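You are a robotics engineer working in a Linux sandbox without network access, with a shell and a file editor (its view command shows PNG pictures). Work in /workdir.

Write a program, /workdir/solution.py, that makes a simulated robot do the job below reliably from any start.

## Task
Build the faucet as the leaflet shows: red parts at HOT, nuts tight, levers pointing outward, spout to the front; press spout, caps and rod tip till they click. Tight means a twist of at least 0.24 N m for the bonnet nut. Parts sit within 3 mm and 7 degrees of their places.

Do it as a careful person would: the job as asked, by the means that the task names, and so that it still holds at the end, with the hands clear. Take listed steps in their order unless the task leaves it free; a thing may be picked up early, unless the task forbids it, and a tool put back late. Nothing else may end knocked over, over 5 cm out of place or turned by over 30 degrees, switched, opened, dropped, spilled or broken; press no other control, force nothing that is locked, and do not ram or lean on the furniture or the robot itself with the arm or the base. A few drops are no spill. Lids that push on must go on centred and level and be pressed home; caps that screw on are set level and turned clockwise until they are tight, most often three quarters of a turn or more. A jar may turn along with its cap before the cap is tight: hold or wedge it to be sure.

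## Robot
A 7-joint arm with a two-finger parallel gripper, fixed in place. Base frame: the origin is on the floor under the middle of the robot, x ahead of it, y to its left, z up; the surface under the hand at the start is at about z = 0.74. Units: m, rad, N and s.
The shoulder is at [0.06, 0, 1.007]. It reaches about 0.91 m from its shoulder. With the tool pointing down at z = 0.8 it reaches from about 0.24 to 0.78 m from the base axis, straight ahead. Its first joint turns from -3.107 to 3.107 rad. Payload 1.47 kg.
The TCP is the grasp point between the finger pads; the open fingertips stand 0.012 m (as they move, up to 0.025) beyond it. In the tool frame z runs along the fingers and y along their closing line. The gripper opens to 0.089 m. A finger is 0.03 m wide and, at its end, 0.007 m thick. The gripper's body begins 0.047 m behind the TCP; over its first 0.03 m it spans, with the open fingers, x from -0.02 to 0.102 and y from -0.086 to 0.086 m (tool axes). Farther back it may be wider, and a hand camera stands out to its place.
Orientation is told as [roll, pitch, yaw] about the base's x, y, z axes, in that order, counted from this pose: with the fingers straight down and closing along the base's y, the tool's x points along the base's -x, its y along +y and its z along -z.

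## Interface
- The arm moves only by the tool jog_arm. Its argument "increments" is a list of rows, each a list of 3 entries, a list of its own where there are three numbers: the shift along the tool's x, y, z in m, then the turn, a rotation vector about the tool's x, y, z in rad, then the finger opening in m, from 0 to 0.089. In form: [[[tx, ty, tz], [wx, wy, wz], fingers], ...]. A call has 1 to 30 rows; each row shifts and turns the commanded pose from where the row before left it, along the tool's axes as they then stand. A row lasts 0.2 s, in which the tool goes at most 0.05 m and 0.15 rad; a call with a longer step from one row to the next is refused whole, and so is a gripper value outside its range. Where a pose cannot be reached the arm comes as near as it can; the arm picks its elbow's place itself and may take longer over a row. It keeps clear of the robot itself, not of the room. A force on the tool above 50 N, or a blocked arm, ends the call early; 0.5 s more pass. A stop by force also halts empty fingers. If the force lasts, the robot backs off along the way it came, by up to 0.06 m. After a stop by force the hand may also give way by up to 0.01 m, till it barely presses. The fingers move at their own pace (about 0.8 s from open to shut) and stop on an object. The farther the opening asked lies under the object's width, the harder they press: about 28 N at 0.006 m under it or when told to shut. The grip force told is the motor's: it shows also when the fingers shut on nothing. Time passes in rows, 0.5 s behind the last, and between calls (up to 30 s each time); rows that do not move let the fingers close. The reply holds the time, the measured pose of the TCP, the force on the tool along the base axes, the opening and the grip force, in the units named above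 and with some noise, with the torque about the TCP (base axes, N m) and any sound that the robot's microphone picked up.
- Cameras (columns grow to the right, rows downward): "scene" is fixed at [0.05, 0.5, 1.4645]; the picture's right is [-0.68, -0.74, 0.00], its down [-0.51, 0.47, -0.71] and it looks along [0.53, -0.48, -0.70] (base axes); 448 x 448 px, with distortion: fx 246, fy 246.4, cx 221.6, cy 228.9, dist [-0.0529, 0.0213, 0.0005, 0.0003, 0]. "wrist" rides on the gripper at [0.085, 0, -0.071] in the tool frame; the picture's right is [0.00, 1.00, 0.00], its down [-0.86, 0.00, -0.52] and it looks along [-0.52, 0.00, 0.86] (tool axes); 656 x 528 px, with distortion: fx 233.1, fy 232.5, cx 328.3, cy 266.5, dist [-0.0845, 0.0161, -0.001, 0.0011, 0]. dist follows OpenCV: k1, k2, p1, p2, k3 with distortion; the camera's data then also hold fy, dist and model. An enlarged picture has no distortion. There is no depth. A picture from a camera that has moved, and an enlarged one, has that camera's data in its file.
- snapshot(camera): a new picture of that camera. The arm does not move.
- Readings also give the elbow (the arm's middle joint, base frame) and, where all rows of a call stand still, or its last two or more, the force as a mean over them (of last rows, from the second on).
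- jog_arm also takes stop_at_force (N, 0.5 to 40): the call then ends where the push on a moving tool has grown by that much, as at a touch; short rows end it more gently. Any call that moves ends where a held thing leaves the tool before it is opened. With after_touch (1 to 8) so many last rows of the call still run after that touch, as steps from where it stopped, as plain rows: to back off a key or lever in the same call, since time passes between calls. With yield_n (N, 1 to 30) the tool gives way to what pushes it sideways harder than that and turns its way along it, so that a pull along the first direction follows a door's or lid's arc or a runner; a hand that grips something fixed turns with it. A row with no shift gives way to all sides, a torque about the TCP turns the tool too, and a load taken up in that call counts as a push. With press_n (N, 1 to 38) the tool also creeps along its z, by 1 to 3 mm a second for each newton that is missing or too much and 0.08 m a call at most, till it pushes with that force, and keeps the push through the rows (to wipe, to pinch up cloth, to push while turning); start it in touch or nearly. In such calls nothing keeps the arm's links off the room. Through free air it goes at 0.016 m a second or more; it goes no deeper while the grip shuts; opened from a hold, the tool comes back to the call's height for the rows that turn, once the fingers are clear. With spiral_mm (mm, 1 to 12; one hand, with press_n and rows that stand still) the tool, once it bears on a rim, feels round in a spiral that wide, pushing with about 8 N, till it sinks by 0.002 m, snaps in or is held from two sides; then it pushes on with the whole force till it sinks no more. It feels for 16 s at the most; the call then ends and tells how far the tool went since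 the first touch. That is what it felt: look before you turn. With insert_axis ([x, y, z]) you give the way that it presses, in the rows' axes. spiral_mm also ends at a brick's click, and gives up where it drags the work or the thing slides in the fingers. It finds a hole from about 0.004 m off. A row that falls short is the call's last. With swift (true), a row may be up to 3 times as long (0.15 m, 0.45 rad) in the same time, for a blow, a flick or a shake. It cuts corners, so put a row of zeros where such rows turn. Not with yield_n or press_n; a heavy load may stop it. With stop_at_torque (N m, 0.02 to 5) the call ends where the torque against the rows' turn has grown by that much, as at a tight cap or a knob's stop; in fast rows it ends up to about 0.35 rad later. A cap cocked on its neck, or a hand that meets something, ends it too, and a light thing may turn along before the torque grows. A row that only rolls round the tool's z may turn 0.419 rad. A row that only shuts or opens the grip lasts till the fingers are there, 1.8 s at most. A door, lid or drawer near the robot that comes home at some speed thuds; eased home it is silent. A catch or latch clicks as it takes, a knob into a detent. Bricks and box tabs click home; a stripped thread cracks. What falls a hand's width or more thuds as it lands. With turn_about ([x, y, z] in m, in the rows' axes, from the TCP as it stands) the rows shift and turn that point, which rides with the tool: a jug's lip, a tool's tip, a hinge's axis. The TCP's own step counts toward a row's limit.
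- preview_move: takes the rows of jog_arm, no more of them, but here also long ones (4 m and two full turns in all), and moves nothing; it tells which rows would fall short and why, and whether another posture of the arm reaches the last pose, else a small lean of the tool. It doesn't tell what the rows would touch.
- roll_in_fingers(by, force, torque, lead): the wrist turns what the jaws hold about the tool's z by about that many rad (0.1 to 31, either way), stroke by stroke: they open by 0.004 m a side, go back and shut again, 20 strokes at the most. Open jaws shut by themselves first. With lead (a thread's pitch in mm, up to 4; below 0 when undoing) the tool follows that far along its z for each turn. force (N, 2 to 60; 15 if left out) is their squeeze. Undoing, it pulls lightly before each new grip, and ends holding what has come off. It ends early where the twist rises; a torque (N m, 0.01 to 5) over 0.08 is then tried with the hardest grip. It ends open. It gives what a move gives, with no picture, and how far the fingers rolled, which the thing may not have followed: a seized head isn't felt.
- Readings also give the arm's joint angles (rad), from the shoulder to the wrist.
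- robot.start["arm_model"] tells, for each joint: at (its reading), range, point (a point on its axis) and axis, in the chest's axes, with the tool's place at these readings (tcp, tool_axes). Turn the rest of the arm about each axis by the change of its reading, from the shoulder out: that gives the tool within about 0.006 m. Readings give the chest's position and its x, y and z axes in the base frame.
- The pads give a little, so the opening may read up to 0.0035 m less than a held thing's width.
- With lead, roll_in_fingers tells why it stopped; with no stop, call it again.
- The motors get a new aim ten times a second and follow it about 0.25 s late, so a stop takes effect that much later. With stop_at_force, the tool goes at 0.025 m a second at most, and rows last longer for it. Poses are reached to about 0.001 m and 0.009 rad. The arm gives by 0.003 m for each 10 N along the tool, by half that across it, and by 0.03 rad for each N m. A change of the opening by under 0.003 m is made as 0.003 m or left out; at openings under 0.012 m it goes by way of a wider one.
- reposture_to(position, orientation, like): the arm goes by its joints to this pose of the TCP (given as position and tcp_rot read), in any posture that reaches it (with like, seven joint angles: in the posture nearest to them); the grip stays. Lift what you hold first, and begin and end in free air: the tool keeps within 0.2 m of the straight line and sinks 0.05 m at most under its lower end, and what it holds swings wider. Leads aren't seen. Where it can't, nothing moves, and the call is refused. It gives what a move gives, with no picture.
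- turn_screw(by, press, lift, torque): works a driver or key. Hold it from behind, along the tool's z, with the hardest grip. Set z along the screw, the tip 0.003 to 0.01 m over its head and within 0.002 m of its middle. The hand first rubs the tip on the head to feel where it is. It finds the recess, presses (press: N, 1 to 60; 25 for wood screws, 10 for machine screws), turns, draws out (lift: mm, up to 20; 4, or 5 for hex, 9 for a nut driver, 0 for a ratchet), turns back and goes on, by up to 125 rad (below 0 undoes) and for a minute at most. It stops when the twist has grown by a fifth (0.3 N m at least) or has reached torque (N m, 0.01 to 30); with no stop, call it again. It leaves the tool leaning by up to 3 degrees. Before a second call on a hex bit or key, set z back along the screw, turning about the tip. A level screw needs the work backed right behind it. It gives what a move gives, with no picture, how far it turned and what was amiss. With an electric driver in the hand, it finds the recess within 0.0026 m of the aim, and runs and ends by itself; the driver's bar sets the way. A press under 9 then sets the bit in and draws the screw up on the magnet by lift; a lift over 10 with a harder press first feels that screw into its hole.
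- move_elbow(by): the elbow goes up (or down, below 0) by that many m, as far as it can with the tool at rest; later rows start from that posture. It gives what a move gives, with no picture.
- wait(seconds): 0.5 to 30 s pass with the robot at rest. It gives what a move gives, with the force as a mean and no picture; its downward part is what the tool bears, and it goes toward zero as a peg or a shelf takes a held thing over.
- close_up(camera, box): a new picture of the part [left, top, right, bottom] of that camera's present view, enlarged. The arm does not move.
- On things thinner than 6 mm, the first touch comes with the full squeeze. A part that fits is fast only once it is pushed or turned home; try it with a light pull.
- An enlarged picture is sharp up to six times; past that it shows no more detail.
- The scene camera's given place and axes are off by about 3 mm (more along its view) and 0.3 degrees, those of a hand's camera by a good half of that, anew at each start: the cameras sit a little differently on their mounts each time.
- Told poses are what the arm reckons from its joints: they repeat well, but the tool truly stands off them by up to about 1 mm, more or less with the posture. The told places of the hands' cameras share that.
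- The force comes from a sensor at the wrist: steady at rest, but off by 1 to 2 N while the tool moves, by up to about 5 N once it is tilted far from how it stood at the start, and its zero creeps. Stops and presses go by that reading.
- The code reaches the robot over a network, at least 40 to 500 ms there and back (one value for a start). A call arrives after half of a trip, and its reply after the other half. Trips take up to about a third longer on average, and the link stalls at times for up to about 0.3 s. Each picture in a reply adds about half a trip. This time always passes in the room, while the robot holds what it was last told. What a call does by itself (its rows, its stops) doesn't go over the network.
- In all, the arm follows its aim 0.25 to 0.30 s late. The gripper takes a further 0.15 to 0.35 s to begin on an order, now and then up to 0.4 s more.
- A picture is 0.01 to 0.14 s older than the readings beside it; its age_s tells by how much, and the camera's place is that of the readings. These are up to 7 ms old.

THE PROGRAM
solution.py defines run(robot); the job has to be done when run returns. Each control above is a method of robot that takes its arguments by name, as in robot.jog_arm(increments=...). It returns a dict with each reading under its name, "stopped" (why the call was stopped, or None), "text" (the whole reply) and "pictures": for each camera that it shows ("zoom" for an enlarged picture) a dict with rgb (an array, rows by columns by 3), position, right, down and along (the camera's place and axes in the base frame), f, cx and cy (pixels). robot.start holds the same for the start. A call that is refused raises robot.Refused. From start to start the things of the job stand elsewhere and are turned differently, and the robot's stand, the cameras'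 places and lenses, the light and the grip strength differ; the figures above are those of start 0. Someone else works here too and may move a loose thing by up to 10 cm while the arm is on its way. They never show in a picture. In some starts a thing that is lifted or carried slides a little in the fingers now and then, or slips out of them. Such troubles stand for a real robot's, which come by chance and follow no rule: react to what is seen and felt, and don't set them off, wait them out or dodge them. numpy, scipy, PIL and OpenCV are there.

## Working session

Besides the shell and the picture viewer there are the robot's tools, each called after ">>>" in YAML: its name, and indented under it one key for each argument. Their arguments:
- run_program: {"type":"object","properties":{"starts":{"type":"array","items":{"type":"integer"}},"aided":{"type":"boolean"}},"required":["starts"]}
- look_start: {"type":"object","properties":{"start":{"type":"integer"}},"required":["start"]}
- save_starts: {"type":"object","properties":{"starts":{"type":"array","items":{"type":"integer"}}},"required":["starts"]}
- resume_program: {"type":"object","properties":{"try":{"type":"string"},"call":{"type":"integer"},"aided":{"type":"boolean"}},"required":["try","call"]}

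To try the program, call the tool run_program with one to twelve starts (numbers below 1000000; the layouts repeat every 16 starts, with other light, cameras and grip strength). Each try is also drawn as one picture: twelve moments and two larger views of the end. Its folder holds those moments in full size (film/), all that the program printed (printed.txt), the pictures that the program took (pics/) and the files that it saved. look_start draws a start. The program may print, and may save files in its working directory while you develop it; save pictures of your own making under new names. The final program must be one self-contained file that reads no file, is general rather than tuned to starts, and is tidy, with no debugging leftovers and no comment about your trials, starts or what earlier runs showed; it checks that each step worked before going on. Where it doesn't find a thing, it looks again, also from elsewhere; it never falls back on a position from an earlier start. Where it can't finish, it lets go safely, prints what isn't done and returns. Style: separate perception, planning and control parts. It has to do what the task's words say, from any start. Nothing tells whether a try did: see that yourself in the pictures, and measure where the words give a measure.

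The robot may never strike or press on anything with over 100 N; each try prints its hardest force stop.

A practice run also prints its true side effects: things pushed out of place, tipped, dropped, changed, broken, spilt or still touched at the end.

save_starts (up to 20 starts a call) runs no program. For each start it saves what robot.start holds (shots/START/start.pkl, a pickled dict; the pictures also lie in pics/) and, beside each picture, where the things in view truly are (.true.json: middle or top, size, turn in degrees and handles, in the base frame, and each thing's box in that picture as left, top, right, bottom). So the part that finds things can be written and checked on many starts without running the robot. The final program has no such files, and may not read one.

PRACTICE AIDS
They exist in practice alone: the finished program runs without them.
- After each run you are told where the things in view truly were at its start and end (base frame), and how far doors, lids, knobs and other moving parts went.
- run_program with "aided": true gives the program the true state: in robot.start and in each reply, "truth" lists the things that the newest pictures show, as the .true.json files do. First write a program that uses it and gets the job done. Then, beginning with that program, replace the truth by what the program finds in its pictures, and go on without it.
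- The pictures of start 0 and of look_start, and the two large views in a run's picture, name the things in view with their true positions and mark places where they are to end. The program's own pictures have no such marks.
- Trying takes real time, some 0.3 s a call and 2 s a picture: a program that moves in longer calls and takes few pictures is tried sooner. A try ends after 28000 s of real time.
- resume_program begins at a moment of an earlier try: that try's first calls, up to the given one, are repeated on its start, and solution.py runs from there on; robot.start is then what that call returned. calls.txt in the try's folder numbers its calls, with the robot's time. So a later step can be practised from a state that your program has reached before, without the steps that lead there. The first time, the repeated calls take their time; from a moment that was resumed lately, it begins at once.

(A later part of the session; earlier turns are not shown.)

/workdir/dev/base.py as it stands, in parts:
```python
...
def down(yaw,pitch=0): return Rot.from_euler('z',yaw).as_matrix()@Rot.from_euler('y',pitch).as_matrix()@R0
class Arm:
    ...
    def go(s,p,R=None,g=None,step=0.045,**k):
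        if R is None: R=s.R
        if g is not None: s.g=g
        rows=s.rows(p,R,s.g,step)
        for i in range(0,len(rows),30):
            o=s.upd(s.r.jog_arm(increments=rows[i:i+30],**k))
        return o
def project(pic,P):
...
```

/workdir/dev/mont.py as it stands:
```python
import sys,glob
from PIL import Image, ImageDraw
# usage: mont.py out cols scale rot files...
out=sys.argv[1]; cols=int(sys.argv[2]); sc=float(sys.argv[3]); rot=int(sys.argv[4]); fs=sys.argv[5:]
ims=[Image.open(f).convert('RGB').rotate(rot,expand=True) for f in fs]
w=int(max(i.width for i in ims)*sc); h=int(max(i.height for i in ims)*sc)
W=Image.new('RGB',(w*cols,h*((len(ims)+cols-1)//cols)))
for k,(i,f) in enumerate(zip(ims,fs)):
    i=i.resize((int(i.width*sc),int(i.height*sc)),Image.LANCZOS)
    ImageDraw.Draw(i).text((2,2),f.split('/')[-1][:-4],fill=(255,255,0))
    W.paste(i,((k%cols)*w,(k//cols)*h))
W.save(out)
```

View /tmp/a.png

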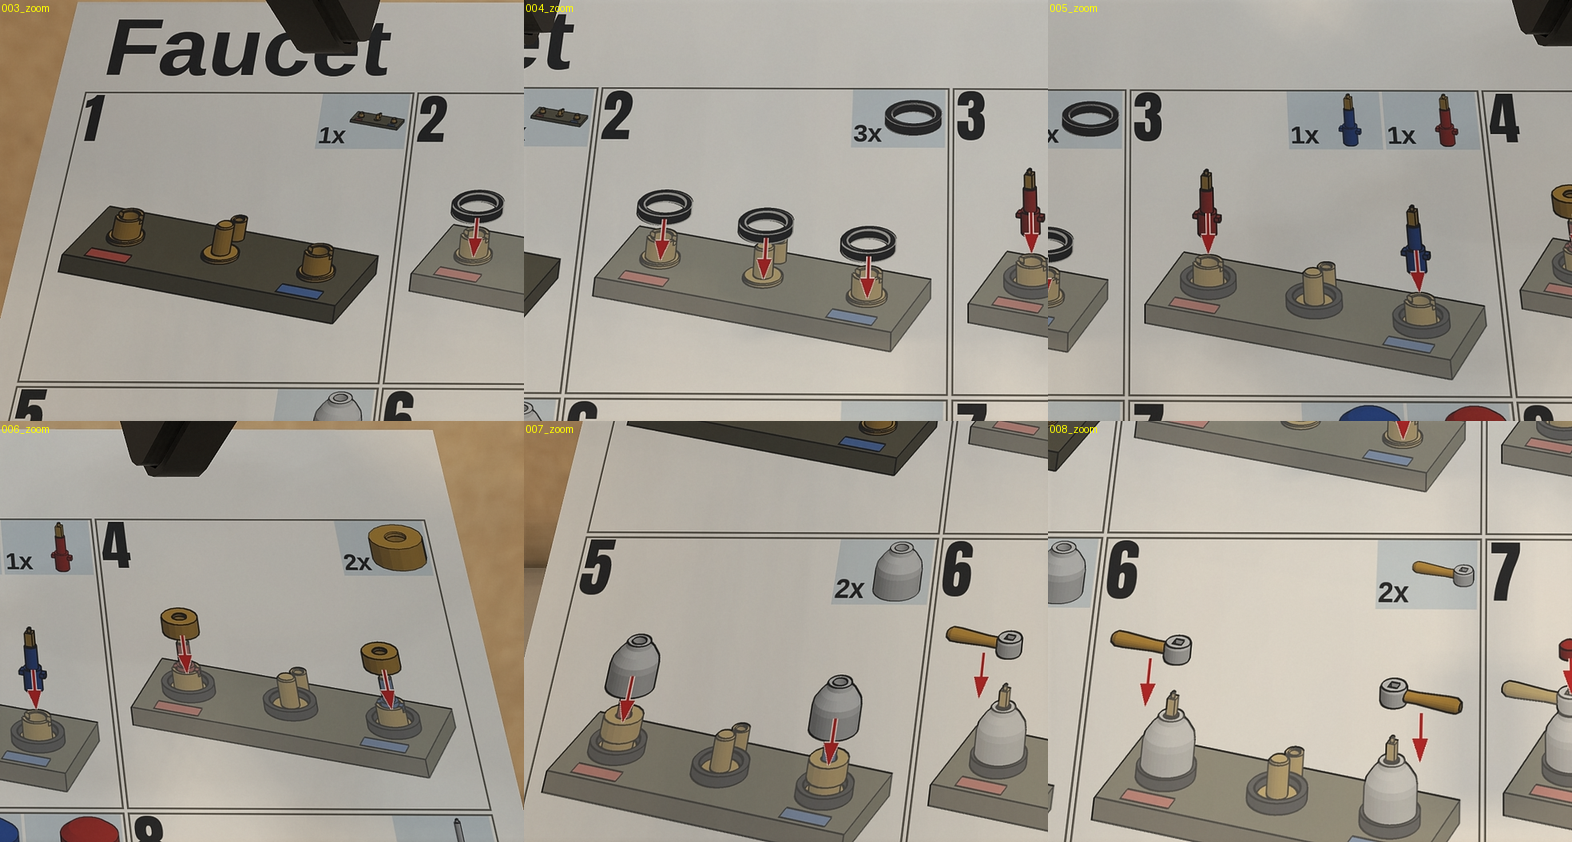

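View /tmp/b.png

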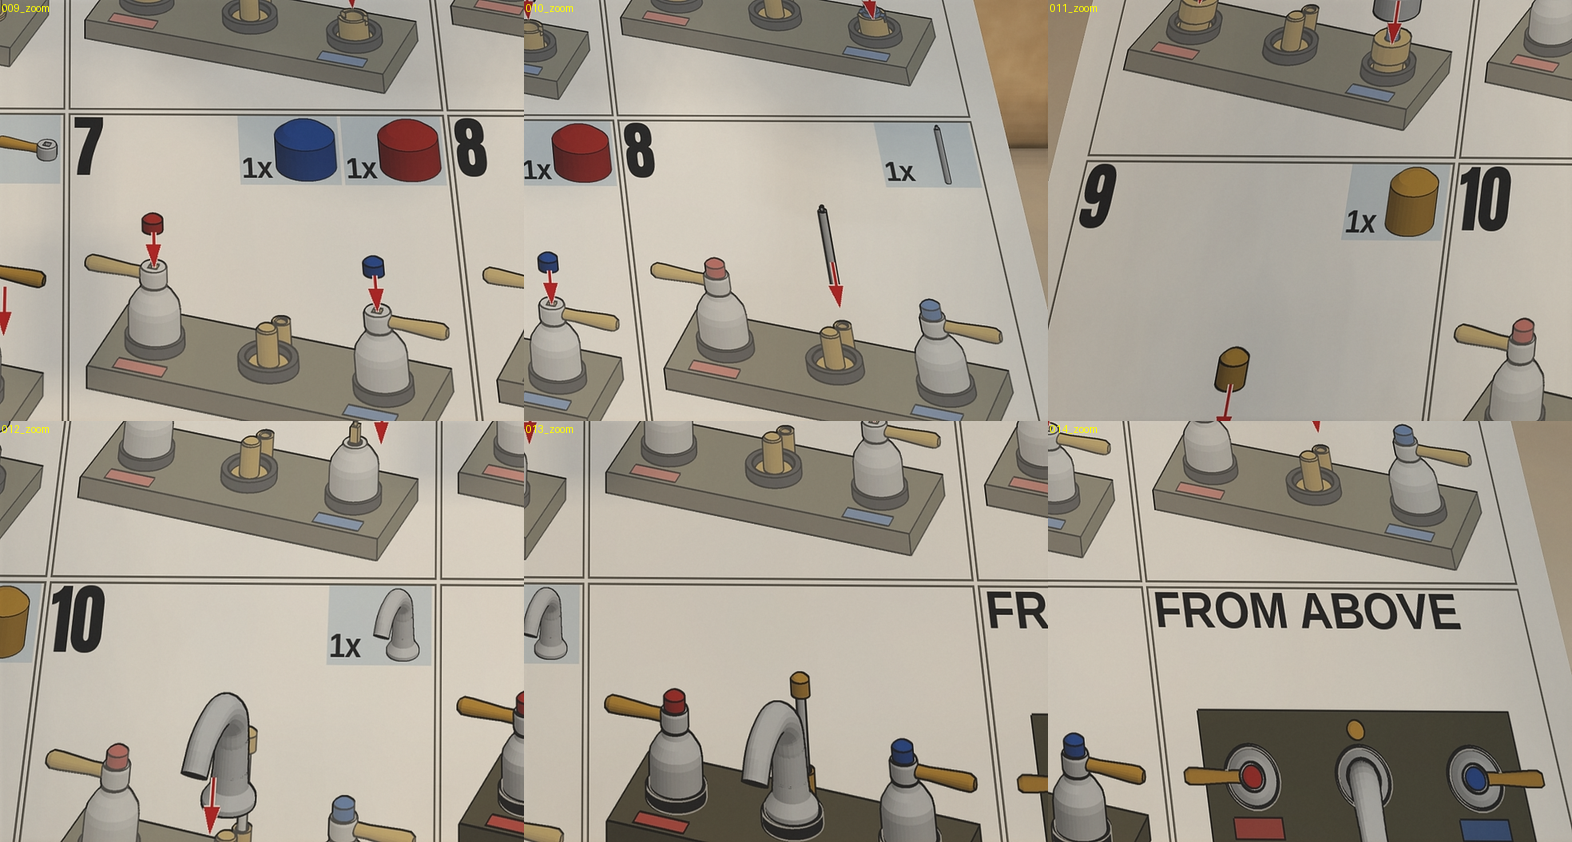

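```bash
cd /workdir; cat dev/base.py > solution.py; cat >> solution.py <<'EOF'
CAM=np.array([0.085,0,-0.071]); AL=np.array([-0.52,0,0.854])
def campic(a):
    return dict(position=a.p+a.R@CAM,right=a.R@[0,1,0],down=a.R@[-0.854,0,-0.52],along=a.R@AL,f=233.1,cx=328.3,cy=266.5,dist=[-0.0845,0.0161,0,0,0])
def zoom(a,P,half):
    pic=campic(a); u=project(pic,P); d=(np.array(P)-pic['position'])@pic['along']
    h=max(44,half*233/d)
    a.r.close_up(camera='wrist',box=[int(u[0]-h*1.24),int(u[1]-h),int(u[0]+h*1.24),int(u[1]+h)])
def run(robot):
    a=Arm(robot)
    T=[('hot',[0.545,0.11,0.79]),('mid',[0.555,0.01,0.79]),('cart',[0.595,0.21,0.785]),('nut',[0.595,0.285,0.758]),('rod',[0.5,0.32,0.794]),('lever',[0.408,0.234,0.757]),('ring',[0.417,0.142,0.754]),('tip',[0.436,-0.083,0.757]),('cap',[0.466,-0.141,0.755]),('bell',[0.53,-0.315,0.771]),('spout',[0.423,-0.33,0.803])]
    for n,P in T:
        P=np.array(P)
        half=0.075 if n=='spout' else 0.05 if n in('rod','cart','lever') else 0.03
        a.go([P[0]+0.085,P[1],0.90 if n!='spout' else 0.93],down(0))
        zoom(a,P,half)
        a.go([P[0]-0.06,P[1],0.87 if n!='spout' else 0.9],down(0))
        zoom(a,P,half)
        a.go(a.p+[0,0,0.03])
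EOF
```

```text
(no output)
```

>>> run_program:
  starts: [0]

```text
start 0: the program ran to its end; ended at 50 s after 55 calls; force stops 0; side effects: none; picture: runs/004_start0/film.png
truly, at the start (base frame, m): red cartridge middle [0.595, -0.19, 0.785], turned -90.0 degrees; chrome bell cover middle [0.53, -0.315, 0.771], turned -95.0 degrees; faucet lever middle [0.401, -0.224, 0.757], turned 155.0 degrees; blue cartridge middle [0.595, 0.21, 0.785], turned -90.0 degrees; chrome bell cover middle [0.334, 0.345, 0.771], turned 55.0 degrees; faucet lever middle [0.408, 0.234, 0.757], turned 110.0 degrees; black base ring middle [0.317, 0.262, 0.753], turned -45.0 degrees; black base ring middle [0.417, 0.142, 0.754], turned -137.0 degrees; black base ring middle [0.495, -0.2, 0.754], turned -90.0 degrees; drain lift rod middle [0.5, 0.32, 0.794], turned -90.0 degrees; bonnet nut middle [0.595, -0.265, 0.758], turned -90.0 degrees; red index cap middle [0.466, -0.141, 0.755], turned 157.0 degrees; bonnet nut middle [0.595, 0.285, 0.758], turned -90.0 degrees; blue index cap middle [0.423, 0.393, 0.755], turned -32.0 degrees; faucet spout middle [0.423, -0.33, 0.803], turned -90.0 degrees; brass rod tip middle [0.436, -0.083, 0.757], turned 25.0 degrees
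truly, at the end (base frame, m): red cartridge middle [0.595, -0.19, 0.785], turned -90.0 degrees; chrome bell cover middle [0.53, -0.315, 0.771], turned -95.0 degrees; faucet lever middle [0.401, -0.224, 0.757], turned 155.0 degrees; blue cartridge middle [0.595, 0.21, 0.785], turned -90.0 degrees; chrome bell cover middle [0.334, 0.345, 0.771], turned 55.0 degrees; faucet lever middle [0.408, 0.234, 0.757], turned 110.0 degrees; black base ring middle [0.317, 0.262, 0.753], turned -45.0 degrees; black base ring middle [0.417, 0.142, 0.754], turned -137.0 degrees; black base ring middle [0.495, -0.2, 0.754], turned -90.0 degrees; drain lift rod middle [0.5, 0.32, 0.794], turned -90.0 degrees; bonnet nut middle [0.595, -0.265, 0.758], turned -90.0 degrees; red index cap middle [0.466, -0.141, 0.755], turned 157.0 degrees; bonnet nut middle [0.595, 0.285, 0.758], turned -90.0 degrees; blue index cap middle [0.423, 0.393, 0.755], turned -32.0 degrees; faucet spout middle [0.423, -0.33, 0.803], turned -90.0 degrees; brass rod tip middle [0.436, -0.083, 0.757], turned 25.0 degrees
```

```bash
cd /workdir; d=$(ls -d runs/* | tail -1); python3 dev/mont.py /tmp/a.png 4 0.7 180 $(ls $d/pics/*zoom.png | head -12);  python3 dev/mont.py /tmp/b.png 4 0.7 180 $(ls $d/pics/*zoom.png | tail -10)
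```

```text
(no output)
```

View /tmp/a.png

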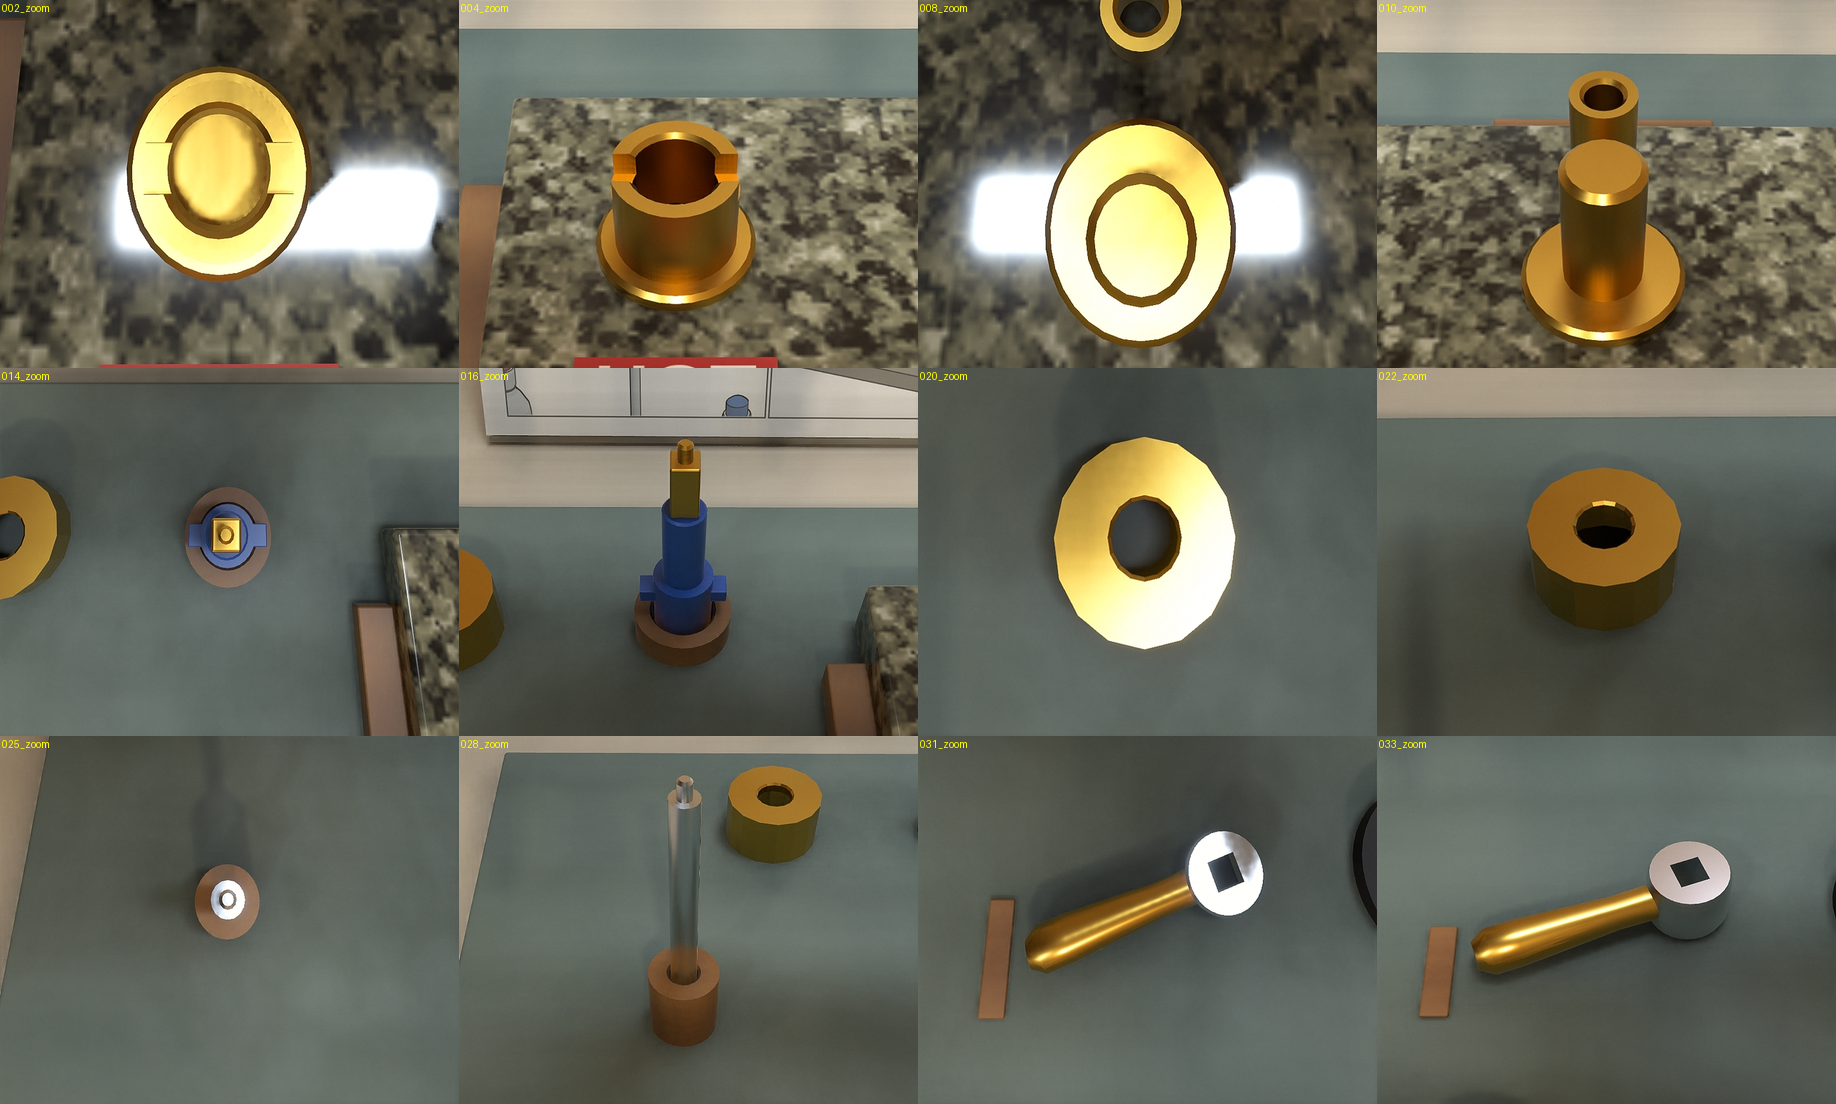

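View /tmp/b.png

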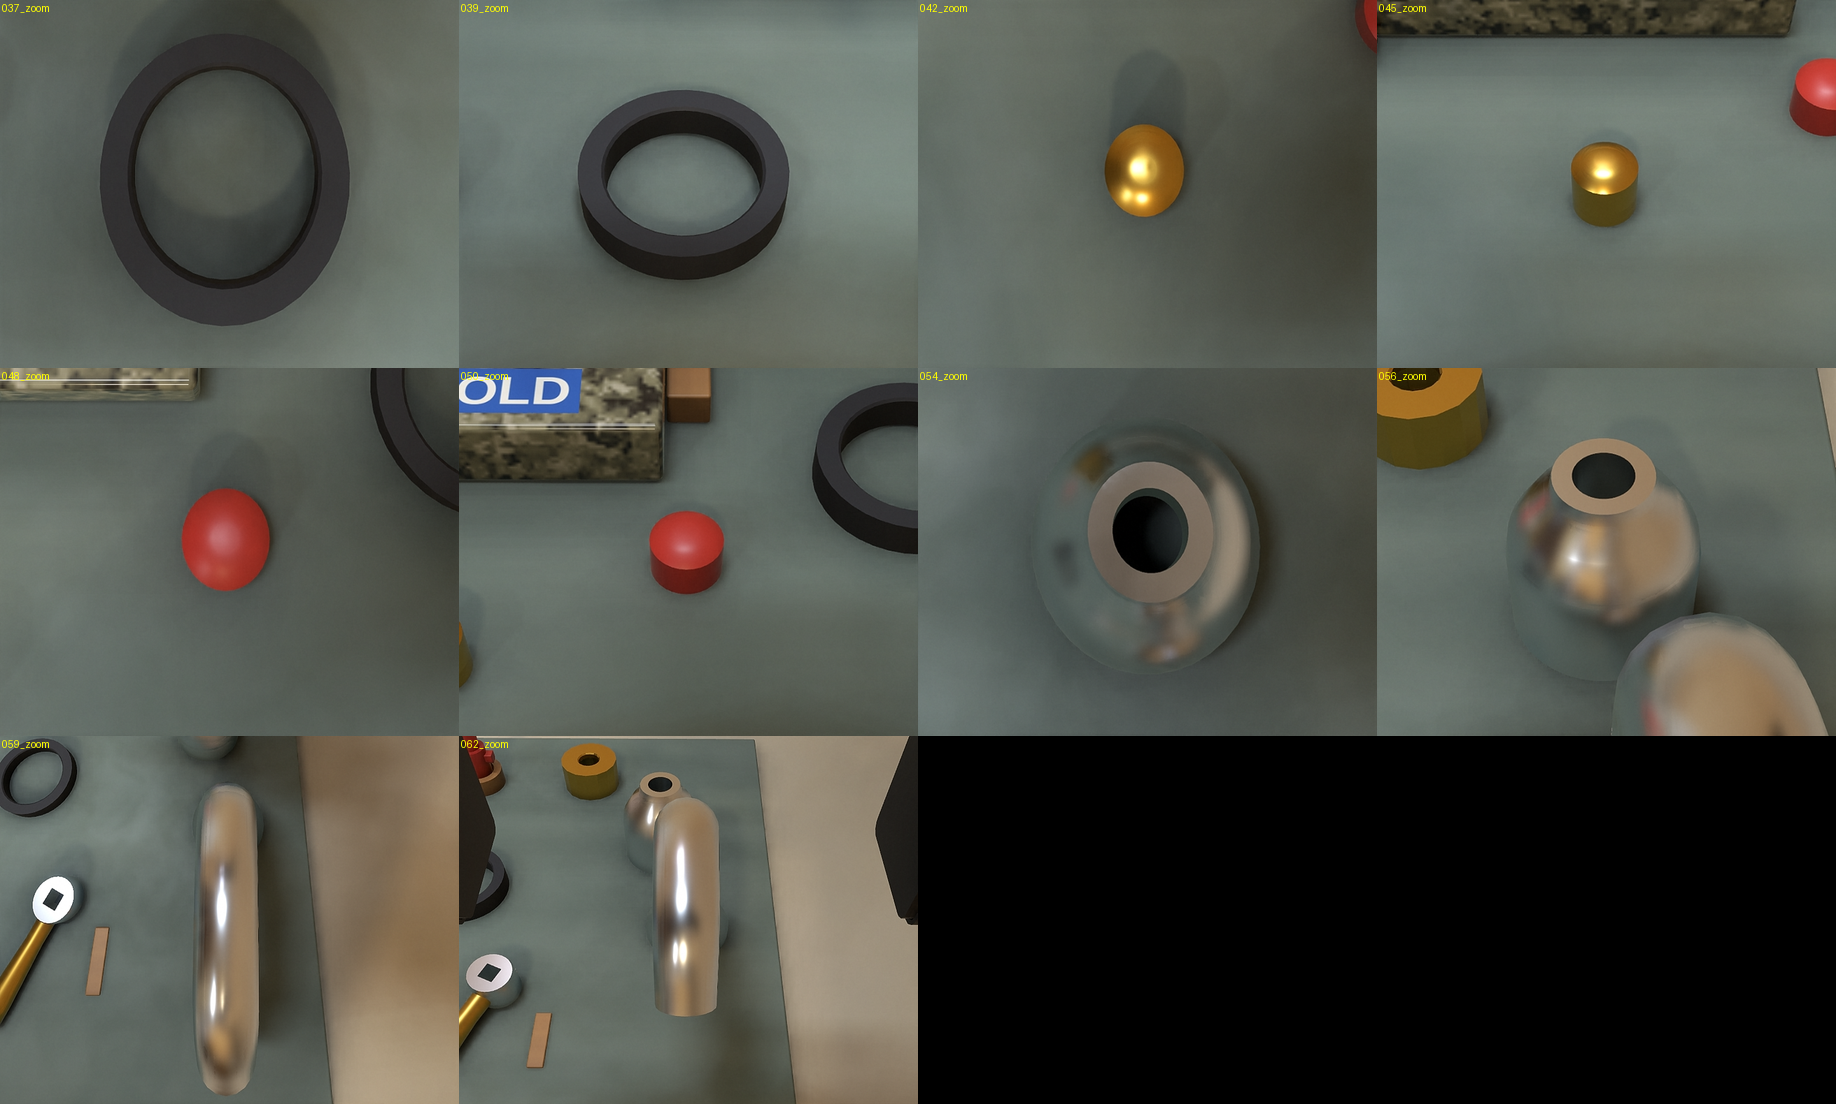

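```bash
cd /workdir; cat > dev/base.py <<'EOF'
import numpy as np, cv2, pickle, json
from scipy.spatial.transform import Rotation as Rot
R0=np.diag([-1.,1,-1])
SH=np.array([0.06,0,1.007])
CAM=np.array([0.085,0,-0.071]); AL=np.array([-0.5176,0,0.8556])
def rmat(rpy): return Rot.from_euler('xyz',rpy).as_matrix()@R0
def down(yaw,pitch=0): return Rot.from_euler('z',yaw).as_matrix()@Rot.from_euler('y',pitch).as_matrix()@R0
def azim(p): return np.arctan2(p[1],p[0]-SH[0])
def split(p,R):
    z=R[:,2]; ax=np.cross([0,0,-1.],z); s=np.linalg.norm(ax)
    tv=ax/s*np.arctan2(s,-z[2]) if s>1e-9 else np.zeros(3)
    Rz=Rot.from_rotvec(-tv).as_matrix()@R
    yaw=np.arctan2(-Rz[1,0],-Rz[0,0])
    return tv,(yaw-azim(p))%(2*np.pi)-2*np.pi
class Arm:
    def __init__(s,robot):
        s.r=robot; s.g=0.089; s.upd(robot.start)
    def upd(s,o):
        s.last=o; s.p=np.array(o['position']); s.R=rmat(o['tcp_rot']); return o
    def rows(s,p,R,g,step=0.045,rstep=0.13):
        p=np.array(p,float)
        t0,y0=split(s.p,s.R); t1,y1=split(p,R)
        j7=-s.last['joint angles'][6]-np.pi
        y0+=2*np.pi*np.round((j7-y0)/(2*np.pi))
        a0,a1=azim(s.p),azim(p); r0=np.hypot(*(s.p-SH)[:2]); r1=np.hypot(*(p-SH)[:2])
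        L=np.linalg.norm([(a1-a0)*max(r0,r1),r1-r0,p[2]-s.p[2]])
        n=max(1,int(np.ceil(L/step)),int(np.ceil((abs(y1+a1-y0-a0)+np.linalg.norm(t1-t0))/rstep)))
        out=[];Rc=s.R.copy();pc=s.p.copy()
        for i in range(1,n+1):
            u=i/n; a=a0+(a1-a0)*u; r=r0+(r1-r0)*u
            pn=np.array([SH[0]+r*np.cos(a),r*np.sin(a),s.p[2]+(p[2]-s.p[2])*u])
            Rn=Rot.from_rotvec(t0+(t1-t0)*u).as_matrix()@down(a+y0+(y1-y0)*u)
            out.append([list(map(float,Rc.T@(pn-pc))),list(map(float,Rot.from_matrix(Rc.T@Rn).as_rotvec())),float(g)])
            Rc,pc=Rn,pn
        return out
    def go(s,p,R=None,g=None,step=0.045,**k):
        if R is None: R=s.R
        if g is not None: s.g=g
        rows=s.rows(p,R,s.g,step)
        for i in range(0,len(rows),30):
            o=s.upd(s.r.jog_arm(increments=rows[i:i+30],**k))
        return o
def project(pic,P):
    d=np.array(P)-pic['position']
    x,y,z=d@pic['right'],d@pic['down'],d@pic['along']
    x,y=x/z,y/z
    if 'dist' in pic:
        k1,k2,p1,p2,k3=pic['dist']; r2=x*x+y*y; c=1+k1*r2+k2*r2*r2
        x,y=x*c+2*p1*x*y+p2*(r2+2*x*x),y*c+p1*(r2+2*y*y)+2*p2*x*y
    return np.array([pic['cx']+pic['f']*x,pic['cy']+pic.get('fy',pic['f'])*y]).T
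def campic(a):
    w=dict(a.r.start['pictures']['wrist'])
    w.update(position=a.p+a.R@CAM,right=a.R@[0,1,0],down=a.R@[-AL[2],0,AL[0]],along=a.R@AL)
    return w
def zoom(a,P,half):
    pic=campic(a); u=project(pic,P); d=(np.array(P)-pic['position'])@pic['along']
    h=max(44,half*233/d)
    return a.r.close_up(camera='wrist',box=[int(u[0]-h*1.24),int(u[1]-h),int(u[0]+h*1.24),int(u[1]+h)])
def viewpose(P,yaw,theta,dist,pitch=0):
    R=down(yaw,pitch)
    d=R@np.array([-np.sin(theta),0,np.cos(theta)])
    return np.array(P)-d*dist-R@CAM,R
EOF
cat dev/base.py > solution.py; cat >> solution.py <<'EOF'
def run(robot):
    a=Arm(robot)
    T=[('hot',[0.545,0.11,0.785],.03),('mid',[0.56,0.01,0.79],.04),('cold',[0.545,-0.09,0.785],.03),('cart',[0.595,0.21,0.785],.045),('nut',[0.595,0.285,0.758],.03),('rod',[0.5,0.32,0.794],.055),('lever',[0.408,0.234,0.757],.045),('ring',[0.417,0.142,0.754],.035),('tip',[0.436,-0.083,0.757],.02),('cap',[0.466,-0.141,0.755],.02),('bell',[0.334,0.345,0.771],.04),('spout',[0.423,-0.33,0.803],.08)]
    log=[]
    for k,(n,P,half) in enumerate(T):
        ys=[-0.6,-1.57,-3.14,-4.71]
        for yaw in (ys if k%2==0 else ys[::-1]):
            yaw+=0 if n in('hot','mid','cold','spout') else azim(P)
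            if n=='spout' and yaw==-0.6: yaw=-1.0
            dist=0.26 if n=='spout' else 0.21 if n in('rod','cart','tip','cap','ring','nut','lever') else 0.18
            p,R=viewpose(P,yaw,0.7,dist)
            if a.p[2]<0.92: a.go(a.p+[0,0,0.92-a.p[2]])
            a.go([p[0],p[1],max(p[2],0.92)],R)
            o=a.go(p,R)
            z=zoom(a,P,half)
            log.append((n,p,R,{k:v for k,v in o.items() if k not in('pictures','truth')},z['pictures']['zoom']))
            print(n,np.round(1000*(a.p-p),1),np.round(Rot.from_matrix(a.R@R.T).as_rotvec(),4),o['joint angles'],o['stopped'])
    pickle.dump(log,open('views.pkl','wb'))
    a.go([0.5,0,0.95]);a.go([0.5,0,0.95],down(-3.14))
    for d in [0,0,0.0002,0.0002,0.0002,0.0005,0.0005,0.001,-0.0002,-0.0002,-0.0005,-0.001]:
        o=a.upd(robot.jog_arm(increments=[[[d,0,0],[0,0,d*5],0.089]]))
        print(d,o['position'],o['tcp_rot'],o['joint angles'],o['contact_force'],o['torque'],o['time'])
EOF
```

```text
(no output)
```

>>> run_program:
  starts: [0]

```text
start 0: the program ran to its end; ended at 240 s after 202 calls; force stops 0; side effects: none; picture: runs/005_start0/film.png
truly, at the start (base frame, m): red cartridge middle [0.595, -0.19, 0.785], turned -90.0 degrees; chrome bell cover middle [0.53, -0.315, 0.771], turned -95.0 degrees; faucet lever middle [0.401, -0.224, 0.757], turned 155.0 degrees; blue cartridge middle [0.595, 0.21, 0.785], turned -90.0 degrees; chrome bell cover middle [0.334, 0.345, 0.771], turned 55.0 degrees; faucet lever middle [0.408, 0.234, 0.757], turned 110.0 degrees; black base ring middle [0.317, 0.262, 0.753], turned -45.0 degrees; black base ring middle [0.417, 0.142, 0.754], turned -137.0 degrees; black base ring middle [0.495, -0.2, 0.754], turned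 -90.0 degrees; drain lift rod middle [0.5, 0.32, 0.794], turned -90.0 degrees; bonnet nut middle [0.595, -0.265, 0.758], turned -90.0 degrees; red index cap middle [0.466, -0.141, 0.755], turned 157.0 degrees; bonnet nut middle [0.595, 0.285, 0.758], turned -90.0 degrees; blue index cap middle [0.423, 0.393, 0.755], turned -32.0 degrees; faucet spout middle [0.423, -0.33, 0.803], turned -90.0 degrees; brass rod tip middle [0.436, -0.083, 0.757], turned 25.0 degrees
truly, at the end (base frame, m): red cartridge middle [0.595, -0.19, 0.785], turned -90.0 degrees; chrome bell cover middle [0.53, -0.315, 0.771], turned -95.0 degrees; faucet lever middle [0.401, -0.224, 0.757], turned 155.0 degrees; blue cartridge middle [0.595, 0.21, 0.785], turned -90.0 degrees; chrome bell cover middle [0.334, 0.345, 0.771], turned 55.0 degrees; faucet lever middle [0.408, 0.234, 0.757], turned 110.0 degrees; black base ring middle [0.317, 0.262, 0.753], turned -45.0 degrees; black base ring middle [0.417, 0.142, 0.754], turned -137.0 degrees; black base ring middle [0.495, -0.2, 0.754], turned -90.0 degrees; drain lift rod middle [0.5, 0.32, 0.794], turned -90.0 degrees; bonnet nut middle [0.595, -0.265, 0.758], turned -90.0 degrees; red index cap middle [0.466, -0.141, 0.755], turned 157.0 degrees; bonnet nut middle [0.595, 0.285, 0.758], turned -90.0 degrees; blue index cap middle [0.423, 0.393, 0.755], turned -32.0 degrees; faucet spout middle [0.423, -0.33, 0.803], turned -90.0 degrees; brass rod tip middle [0.436, -0.083, 0.757], turned 25.0 degrees
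0.962, -1.587, 2.236, -1.075, 1.197, -0.756] None
bell [-0.2  0.4  0.6] [-0.0036  0.0003  0.0044] [2.824, -0.648, -1.82, 2.152, -0.785, 0.977, 0.548] None
bell [-0.2 -0.  -0.1] [ 0.0015  0.0052 -0.0048] [2.773, -0.302, -1.932, 2.306, -0.403, 0.77, 1.799] None
spout [-0.3 -0.5 -1. ] [-0.      0.002   0.0028] [1.501, -0.456, -2.206, 1.756, -0.401, 1.136, 0.986] None
spout [-0.5  0.4 -0.4] [ 0.003 -0.005  0.004] [1.546, -0.642, -1.93, 1.721, -0.632, 1.232, -0.23] None
spout [ 0.4  0.3 -0.1] [ 0.     0.004 -0.008] [1.044, -0.792, -1.379, 2.152, -0.813, 1.3, -1.541] None
spout [-0.2 -0.4 -0.7] [-0.0023 -0.0038 -0.004 ] [0.899, -0.974, -1.272, 2.239, -0.929, 1.41, -2.101] None
0 [0.4993, -0.0004, 0.9504] [-0.002, 0.0, -3.133] [1.257, -0.236, -1.194, 2.175, -0.248, 1.068, 0.185] [-0.3, -0.4, -0.2] [0.07, -0.05, -0.02] 231.6
0 [0.4993, -0.0004, 0.9504] [-0.002, 0.0, -3.133] [1.257, -0.236, -1.194, 2.175, -0.248, 1.068, 0.185] [-0.2, -0.4, -0.2] [0.06, -0.04, -0.02] 232.4
0.0002 [0.4993, -0.0004, 0.9504] [-0.002, 0.0, -3.133] [1.257, -0.236, -1.194, 2.175, -0.248, 1.068, 0.185] [-0.1, -0.4, -0.2] [0.07, -0.02, -0.02] 233.2
0.0002 [0.5008, -0.0004, 0.9506] [-0.002, 0.0, -3.133] [1.264, -0.227, -1.203, 2.169, -0.239, 1.066, 0.178] [0.2, -0.2, -0.2] [0.03, 0.01, -0.03] 234.0
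0.0002 [0.5003, -0.0006, 0.9505] [-0.001, 0.0, -3.141] [1.258, -0.229, -1.197, 2.173, -0.241, 1.066, 0.188] [-0.1, -0.3, -0.1] [0.06, -0.03, -0.03] 234.8
0.0005 [0.5004, -0.0006, 0.9505] [-0.001, 0.0, -3.14] [1.258, -0.229, -1.197, 2.173, -0.243, 1.066, 0.188] [-0.1, -0.2, -0.2] [0.04, -0.03, -0.03] 235.5
0.0005 [0.5017, -0.0007, 0.9506] [-0.001, 0.0, -3.141] [1.265, -0.22, -1.206, 2.168, -0.234, 1.065, 0.182] [0.1, -0.6, -0.2] [0.11, 0.0, -0.03] 236.3
0.001 [0.502, -0.0007, 0.9503] [-0.002, 0.002, 3.133] [1.265, -0.216, -1.206, 2.168, -0.23, 1.063, 0.188] [-0.2, -0.6, -0.2] [0.08, -0.04, -0.02] 237.1
-0.0002 [0.502, -0.0005, 0.9503] [-0.002, 0.0, 3.133] [1.265, -0.216, -1.206, 2.168, -0.23, 1.063, 0.188] [-0.1, -0.6, -0.4] [0.09, -0.03, -0.02] 237.9
-0.0002 [0.502, -0.0005, 0.9503] [-0.002, 0.0, 3.133] [1.265, -0.216, -1.206, 2.168, -0.23, 1.063, 0.188] [-0.2, -0.6, -0.2] [0.08, -0.06, -0.02] 238.7
-0.0005 [0.502, -0.0005, 0.9503] [-0.002, 0.0, -3.14] [1.265, -0.216, -1.206, 2.168, -0.23, 1.063, 0.18] [-0.1, -0.4, -0.4] [0.06, -0.04, -0.02] 239.4
-0.001 [0.5008, -0.0002, 0.9502] [-0.002, 0.002, -3.14] [1.258, -0.225, -1.197, 2.173, -0.239, 1.065, 0.187] [0.1, -0.3, -0.3] [0.05, 0.0, -0.02] 240.2
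```

```bash
cd /workdir; head -30 runs/005_start0/printed.txt; ls runs/005_start0; python3 - <<'EOF'
import pickle,numpy as np,sys
sys.path.insert(0,'dev')
from base import *
L=pickle.load(open('runs/005_start0/views.pkl','rb'))
for n,p,R,o,z in L[:14]:
    Rt=rmat(o['tcp_rot']); C=np.array([z['right'],z['down'],z['along']]).T
    print(np.round(Rt.T@(z['position']-o['position']),4),np.round(Rt.T@C[:,2],4),np.round(Rt.T@C[:,0],4),z['f'],o['tcp_rot'])
EOF
d=runs/005_start0; python3 dev/mont.py /tmp/a.png 4 0.7 180 $(ls $d/pics/*zoom.png | sed -n '2p;3p;6p;7p;14p;15p;22p;23p;42p;43p;45p;46p')
```

```text
hot [0.6 0.9 0. ] [ 0.0002 -0.005   0.001 ] [2.234, -0.527, -1.876, 2.143, -0.644, 0.929, -1.81] None
hot [-0.3  0.2 -0.1] [-0.003  0.002 -0.003] [2.477, -0.478, -2.11, 2.039, -0.524, 0.916, -0.916] None
hot [-0.2  0.7  0.8] [-0.002 -0.003  0.007] [2.663, -0.433, -2.386, 1.958, -0.38, 0.894, 0.466] None
hot [0.1 0.7 0.3] [-0.002  -0.002   0.0008] [2.58, -0.302, -2.384, 2.112, -0.284, 0.827, 1.934] None
mid [0.6 0.3 0.5] [ 0.002  -0.004   0.0008] [2.438, -0.307, -2.445, 2.072, -0.258, 0.845, 1.71] None
mid [-0.2  1.6  0.7] [ 0.002  0.    -0.002] [2.405, -0.471, -2.299, 1.932, -0.435, 0.93, 0.319] None
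mid [-0.1  0.5 -0.4] [0.002 0.001 0.003] [2.176, -0.539, -1.99, 2.039, -0.607, 0.962, -1.066] None
mid [-0.8  0.1 -0.2] [0.002  0.0047 0.005 ] [1.955, -0.634, -1.777, 2.129, -0.749, 1.018, -1.957] None
cold [ 0.3 -0.9 -0.4] [ 0.      0.0036 -0.002 ] [1.695, -0.679, -1.731, 2.162, -0.808, 1.03, -2.124] None
cold [ 0.   0.6 -1.1] [0.    0.    0.001] [1.925, -0.517, -1.96, 2.1, -0.607, 0.927, -1.262] None
cold [-0.7 -0.  -0.3] [-0.009  0.002  0.002] [2.183, -0.466, -2.274, 1.969, -0.459, 0.913, 0.143] None
cold [0.  0.4 0.2] [0.002  0.     0.0018] [2.241, -0.316, -2.45, 2.077, -0.269, 0.838, 1.515] None
cart [0.7 0.9 0.2] [ 0.0035 -0.0007  0.0058] [2.782, -0.59, -2.349, 1.696, -0.469, 1.054, 1.775] None
cart [ 0.   0.3 -0.4] [-0.0007  0.0019 -0.004 ] [2.859, -0.869, -2.152, 1.414, -0.737, 1.253, 0.398] None
cart [-0.5 -0.3 -1.1] [-0.0011  0.0028 -0.003 ] [2.677, -0.941, -1.845, 1.655, -0.937, 1.302, -0.932] None
cart [-0.4 -0.1 -0.3] [-0.0024 -0.0015 -0.001 ] [2.47, -1.005, -1.67, 1.84, -1.042, 1.347, -1.838] None
nut [-0.8  0.9  1.4] [ 0.0017 -0.0032 -0.0025] [2.695, -1.058, -1.763, 1.726, -1.08, 1.326, -1.861] None
nut [ 0.4  0.2 -0.8] [ 0.0008  0.0027 -0.0035] [2.908, -1.021, -1.93, 1.515, -0.974, 1.299, -0.963] None
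nut [ 0.2 -0.5 -0.2] [-0.0033  0.0062  0.0015] [3.026, -1.084, -2.042, 1.215, -0.935, 1.361, 0.419] None
nut [-1.2  1.   0.4] [-0.0008 -0.0027  0.0023] [2.857, -0.829, -2.19, 1.546, -0.721, 1.145, 1.899] None
rod [-0.8  0.4 -0.1] [0.002 0.004 0.004] [2.749, -0.641, -2.021, 1.817, -0.641, 1.107, 1.895] None
rod [ 0.5  0.4 -0.2] [-0.0017 -0.0062 -0.0018] [2.911, -0.944, -1.876, 1.56, -0.927, 1.33, 0.522] None
rod [-0.2  1.   0.2] [ 0.0004  0.0028 -0.0008] [2.8, -1.059, -1.639, 1.768, -1.075, 1.415, -0.831] None
rod [ 0.3 -0.1  0.4] [0.0019 0.0041 0.0032] [2.623, -1.168, -1.492, 1.941, -1.164, 1.494, -1.751] None
lever [0.5 0.3 0.1] [-0.004 -0.002 -0.001] [2.248, -1.237, -1.384, 2.424, -1.215, 1.443, -1.595] None
lever [ 0.3 -0.4  0.5] [0.0016 0.0047 0.002 ] [2.391, -1.009, -1.506, 2.292, -1.089, 1.253, -0.686] None
lever [ 0.1 -0.3 -0.3] [-0.0033 -0.0022 -0.005 ] [2.463, -0.71, -1.744, 2.15, -0.846, 1.038, 0.6] None
lever [-0.9 -0.8  0.5] [-0.0061  0.0019 -0.0032] [2.166, -0.271, -1.682, 2.372, -0.391, 0.784, 1.745] None
ring [ 0.2 -0.1  0.5] [0.0019 0.0061 0.0013] [1.651, -0.37, -1.407, 2.482, -0.517, 0.798, 1.826] None
ring [ 0.4  0.6 -0.1] [-0.0028 -0.0011  0.0004] [2.105, -0.717, -1.63, 2.278, -0.878, 1.026, 0.634] None
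calls.txt
film
film.png
pics
printed.txt
solution.py
views.pkl
[ 0.0855  0.0003 -0.0705] [-5.177e-01 -1.000e-04  8.555e-01] [-7.e-04  1.e+00 -3.e-04] 1371.7 [0.003, -0.004, -0.599]
[ 0.0859 -0.0005 -0.0705] [-5.172e-01  5.000e-04  8.559e-01] [-7.e-04  1.e+00 -1.e-03] 1373.2 [-0.002, -0.003, -1.573]
[ 0.0846 -0.0007 -0.0702] [-0.517  -0.0013  0.8561] [-1.6e-03  1.0e+00  6.0e-04] 1373.2 [0.002, 0.003, -3.133]
[ 0.0842  0.0005 -0.07  ] [-0.5166  0.0014  0.8563] [-3.0e-04  1.0e+00 -1.8e-03] 1373.2 [-0.002, 0.002, 1.574]
[ 0.0846  0.0004 -0.0702] [-0.5174  0.0009  0.8557] [-0.0011  1.     -0.0017] 1146.6 [-0.004, -0.002, 1.574]
[ 0.0847 -0.001  -0.0701] [-0.5175  0.0012  0.8557] [ 2.0e-04  1.0e+00 -1.2e-03] 1146.6 [-0.002, 0.0, -3.142]
[ 0.0861 -0.0007 -0.07  ] [-0.5182 -0.0027  0.8553] [-0.0013  1.      0.0024] 1145.7 [-0.001, 0.002, -1.567]
[ 0.0857  0.0007 -0.0704] [-0.5175 -0.0017  0.8556] [-1.7e-03  1.0e+00  9.0e-04] 1153.3 [-0.001, 0.005, -0.595]
[ 0.0854  0.0006 -0.0706] [-5.176e-01 -8.000e-04  8.556e-01] [-1.1e-03  1.0e+00  2.0e-04] 1373.2 [-0.002, 0.003, -0.602]
[ 0.0861 -0.0005 -0.0705] [-5.167e-01  8.000e-04  8.562e-01] [-6.0e-04  1.0e+00 -1.2e-03] 1371.7 [0.0, 0.0, -1.569]
[ 0.085  -0.0013 -0.0708] [-5.158e-01 -3.000e-04  8.568e-01] [-0.e+00  1.e+00  4.e-04] 1371.7 [0.009, -0.002, -3.138]
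[ 0.0839  0.0005 -0.0704] [-5.161e-01 -2.000e-04  8.565e-01] [-1.2e-03  1.0e+00 -6.0e-04] 1373.2 [0.0, -0.002, 1.575]
[ 0.0839 -0.0002 -0.0706] [-5.17e-01 -2.00e-04  8.56e-01] [-1.8e-03  1.0e+00 -8.0e-04] 1191.2 [-0.002, -0.003, 1.953]
[ 0.0849 -0.001  -0.0702] [-0.5171  0.      0.8559] [1.e-04 1.e+00 1.e-04] 1192.5 [0.0, -0.002, -2.77]
```

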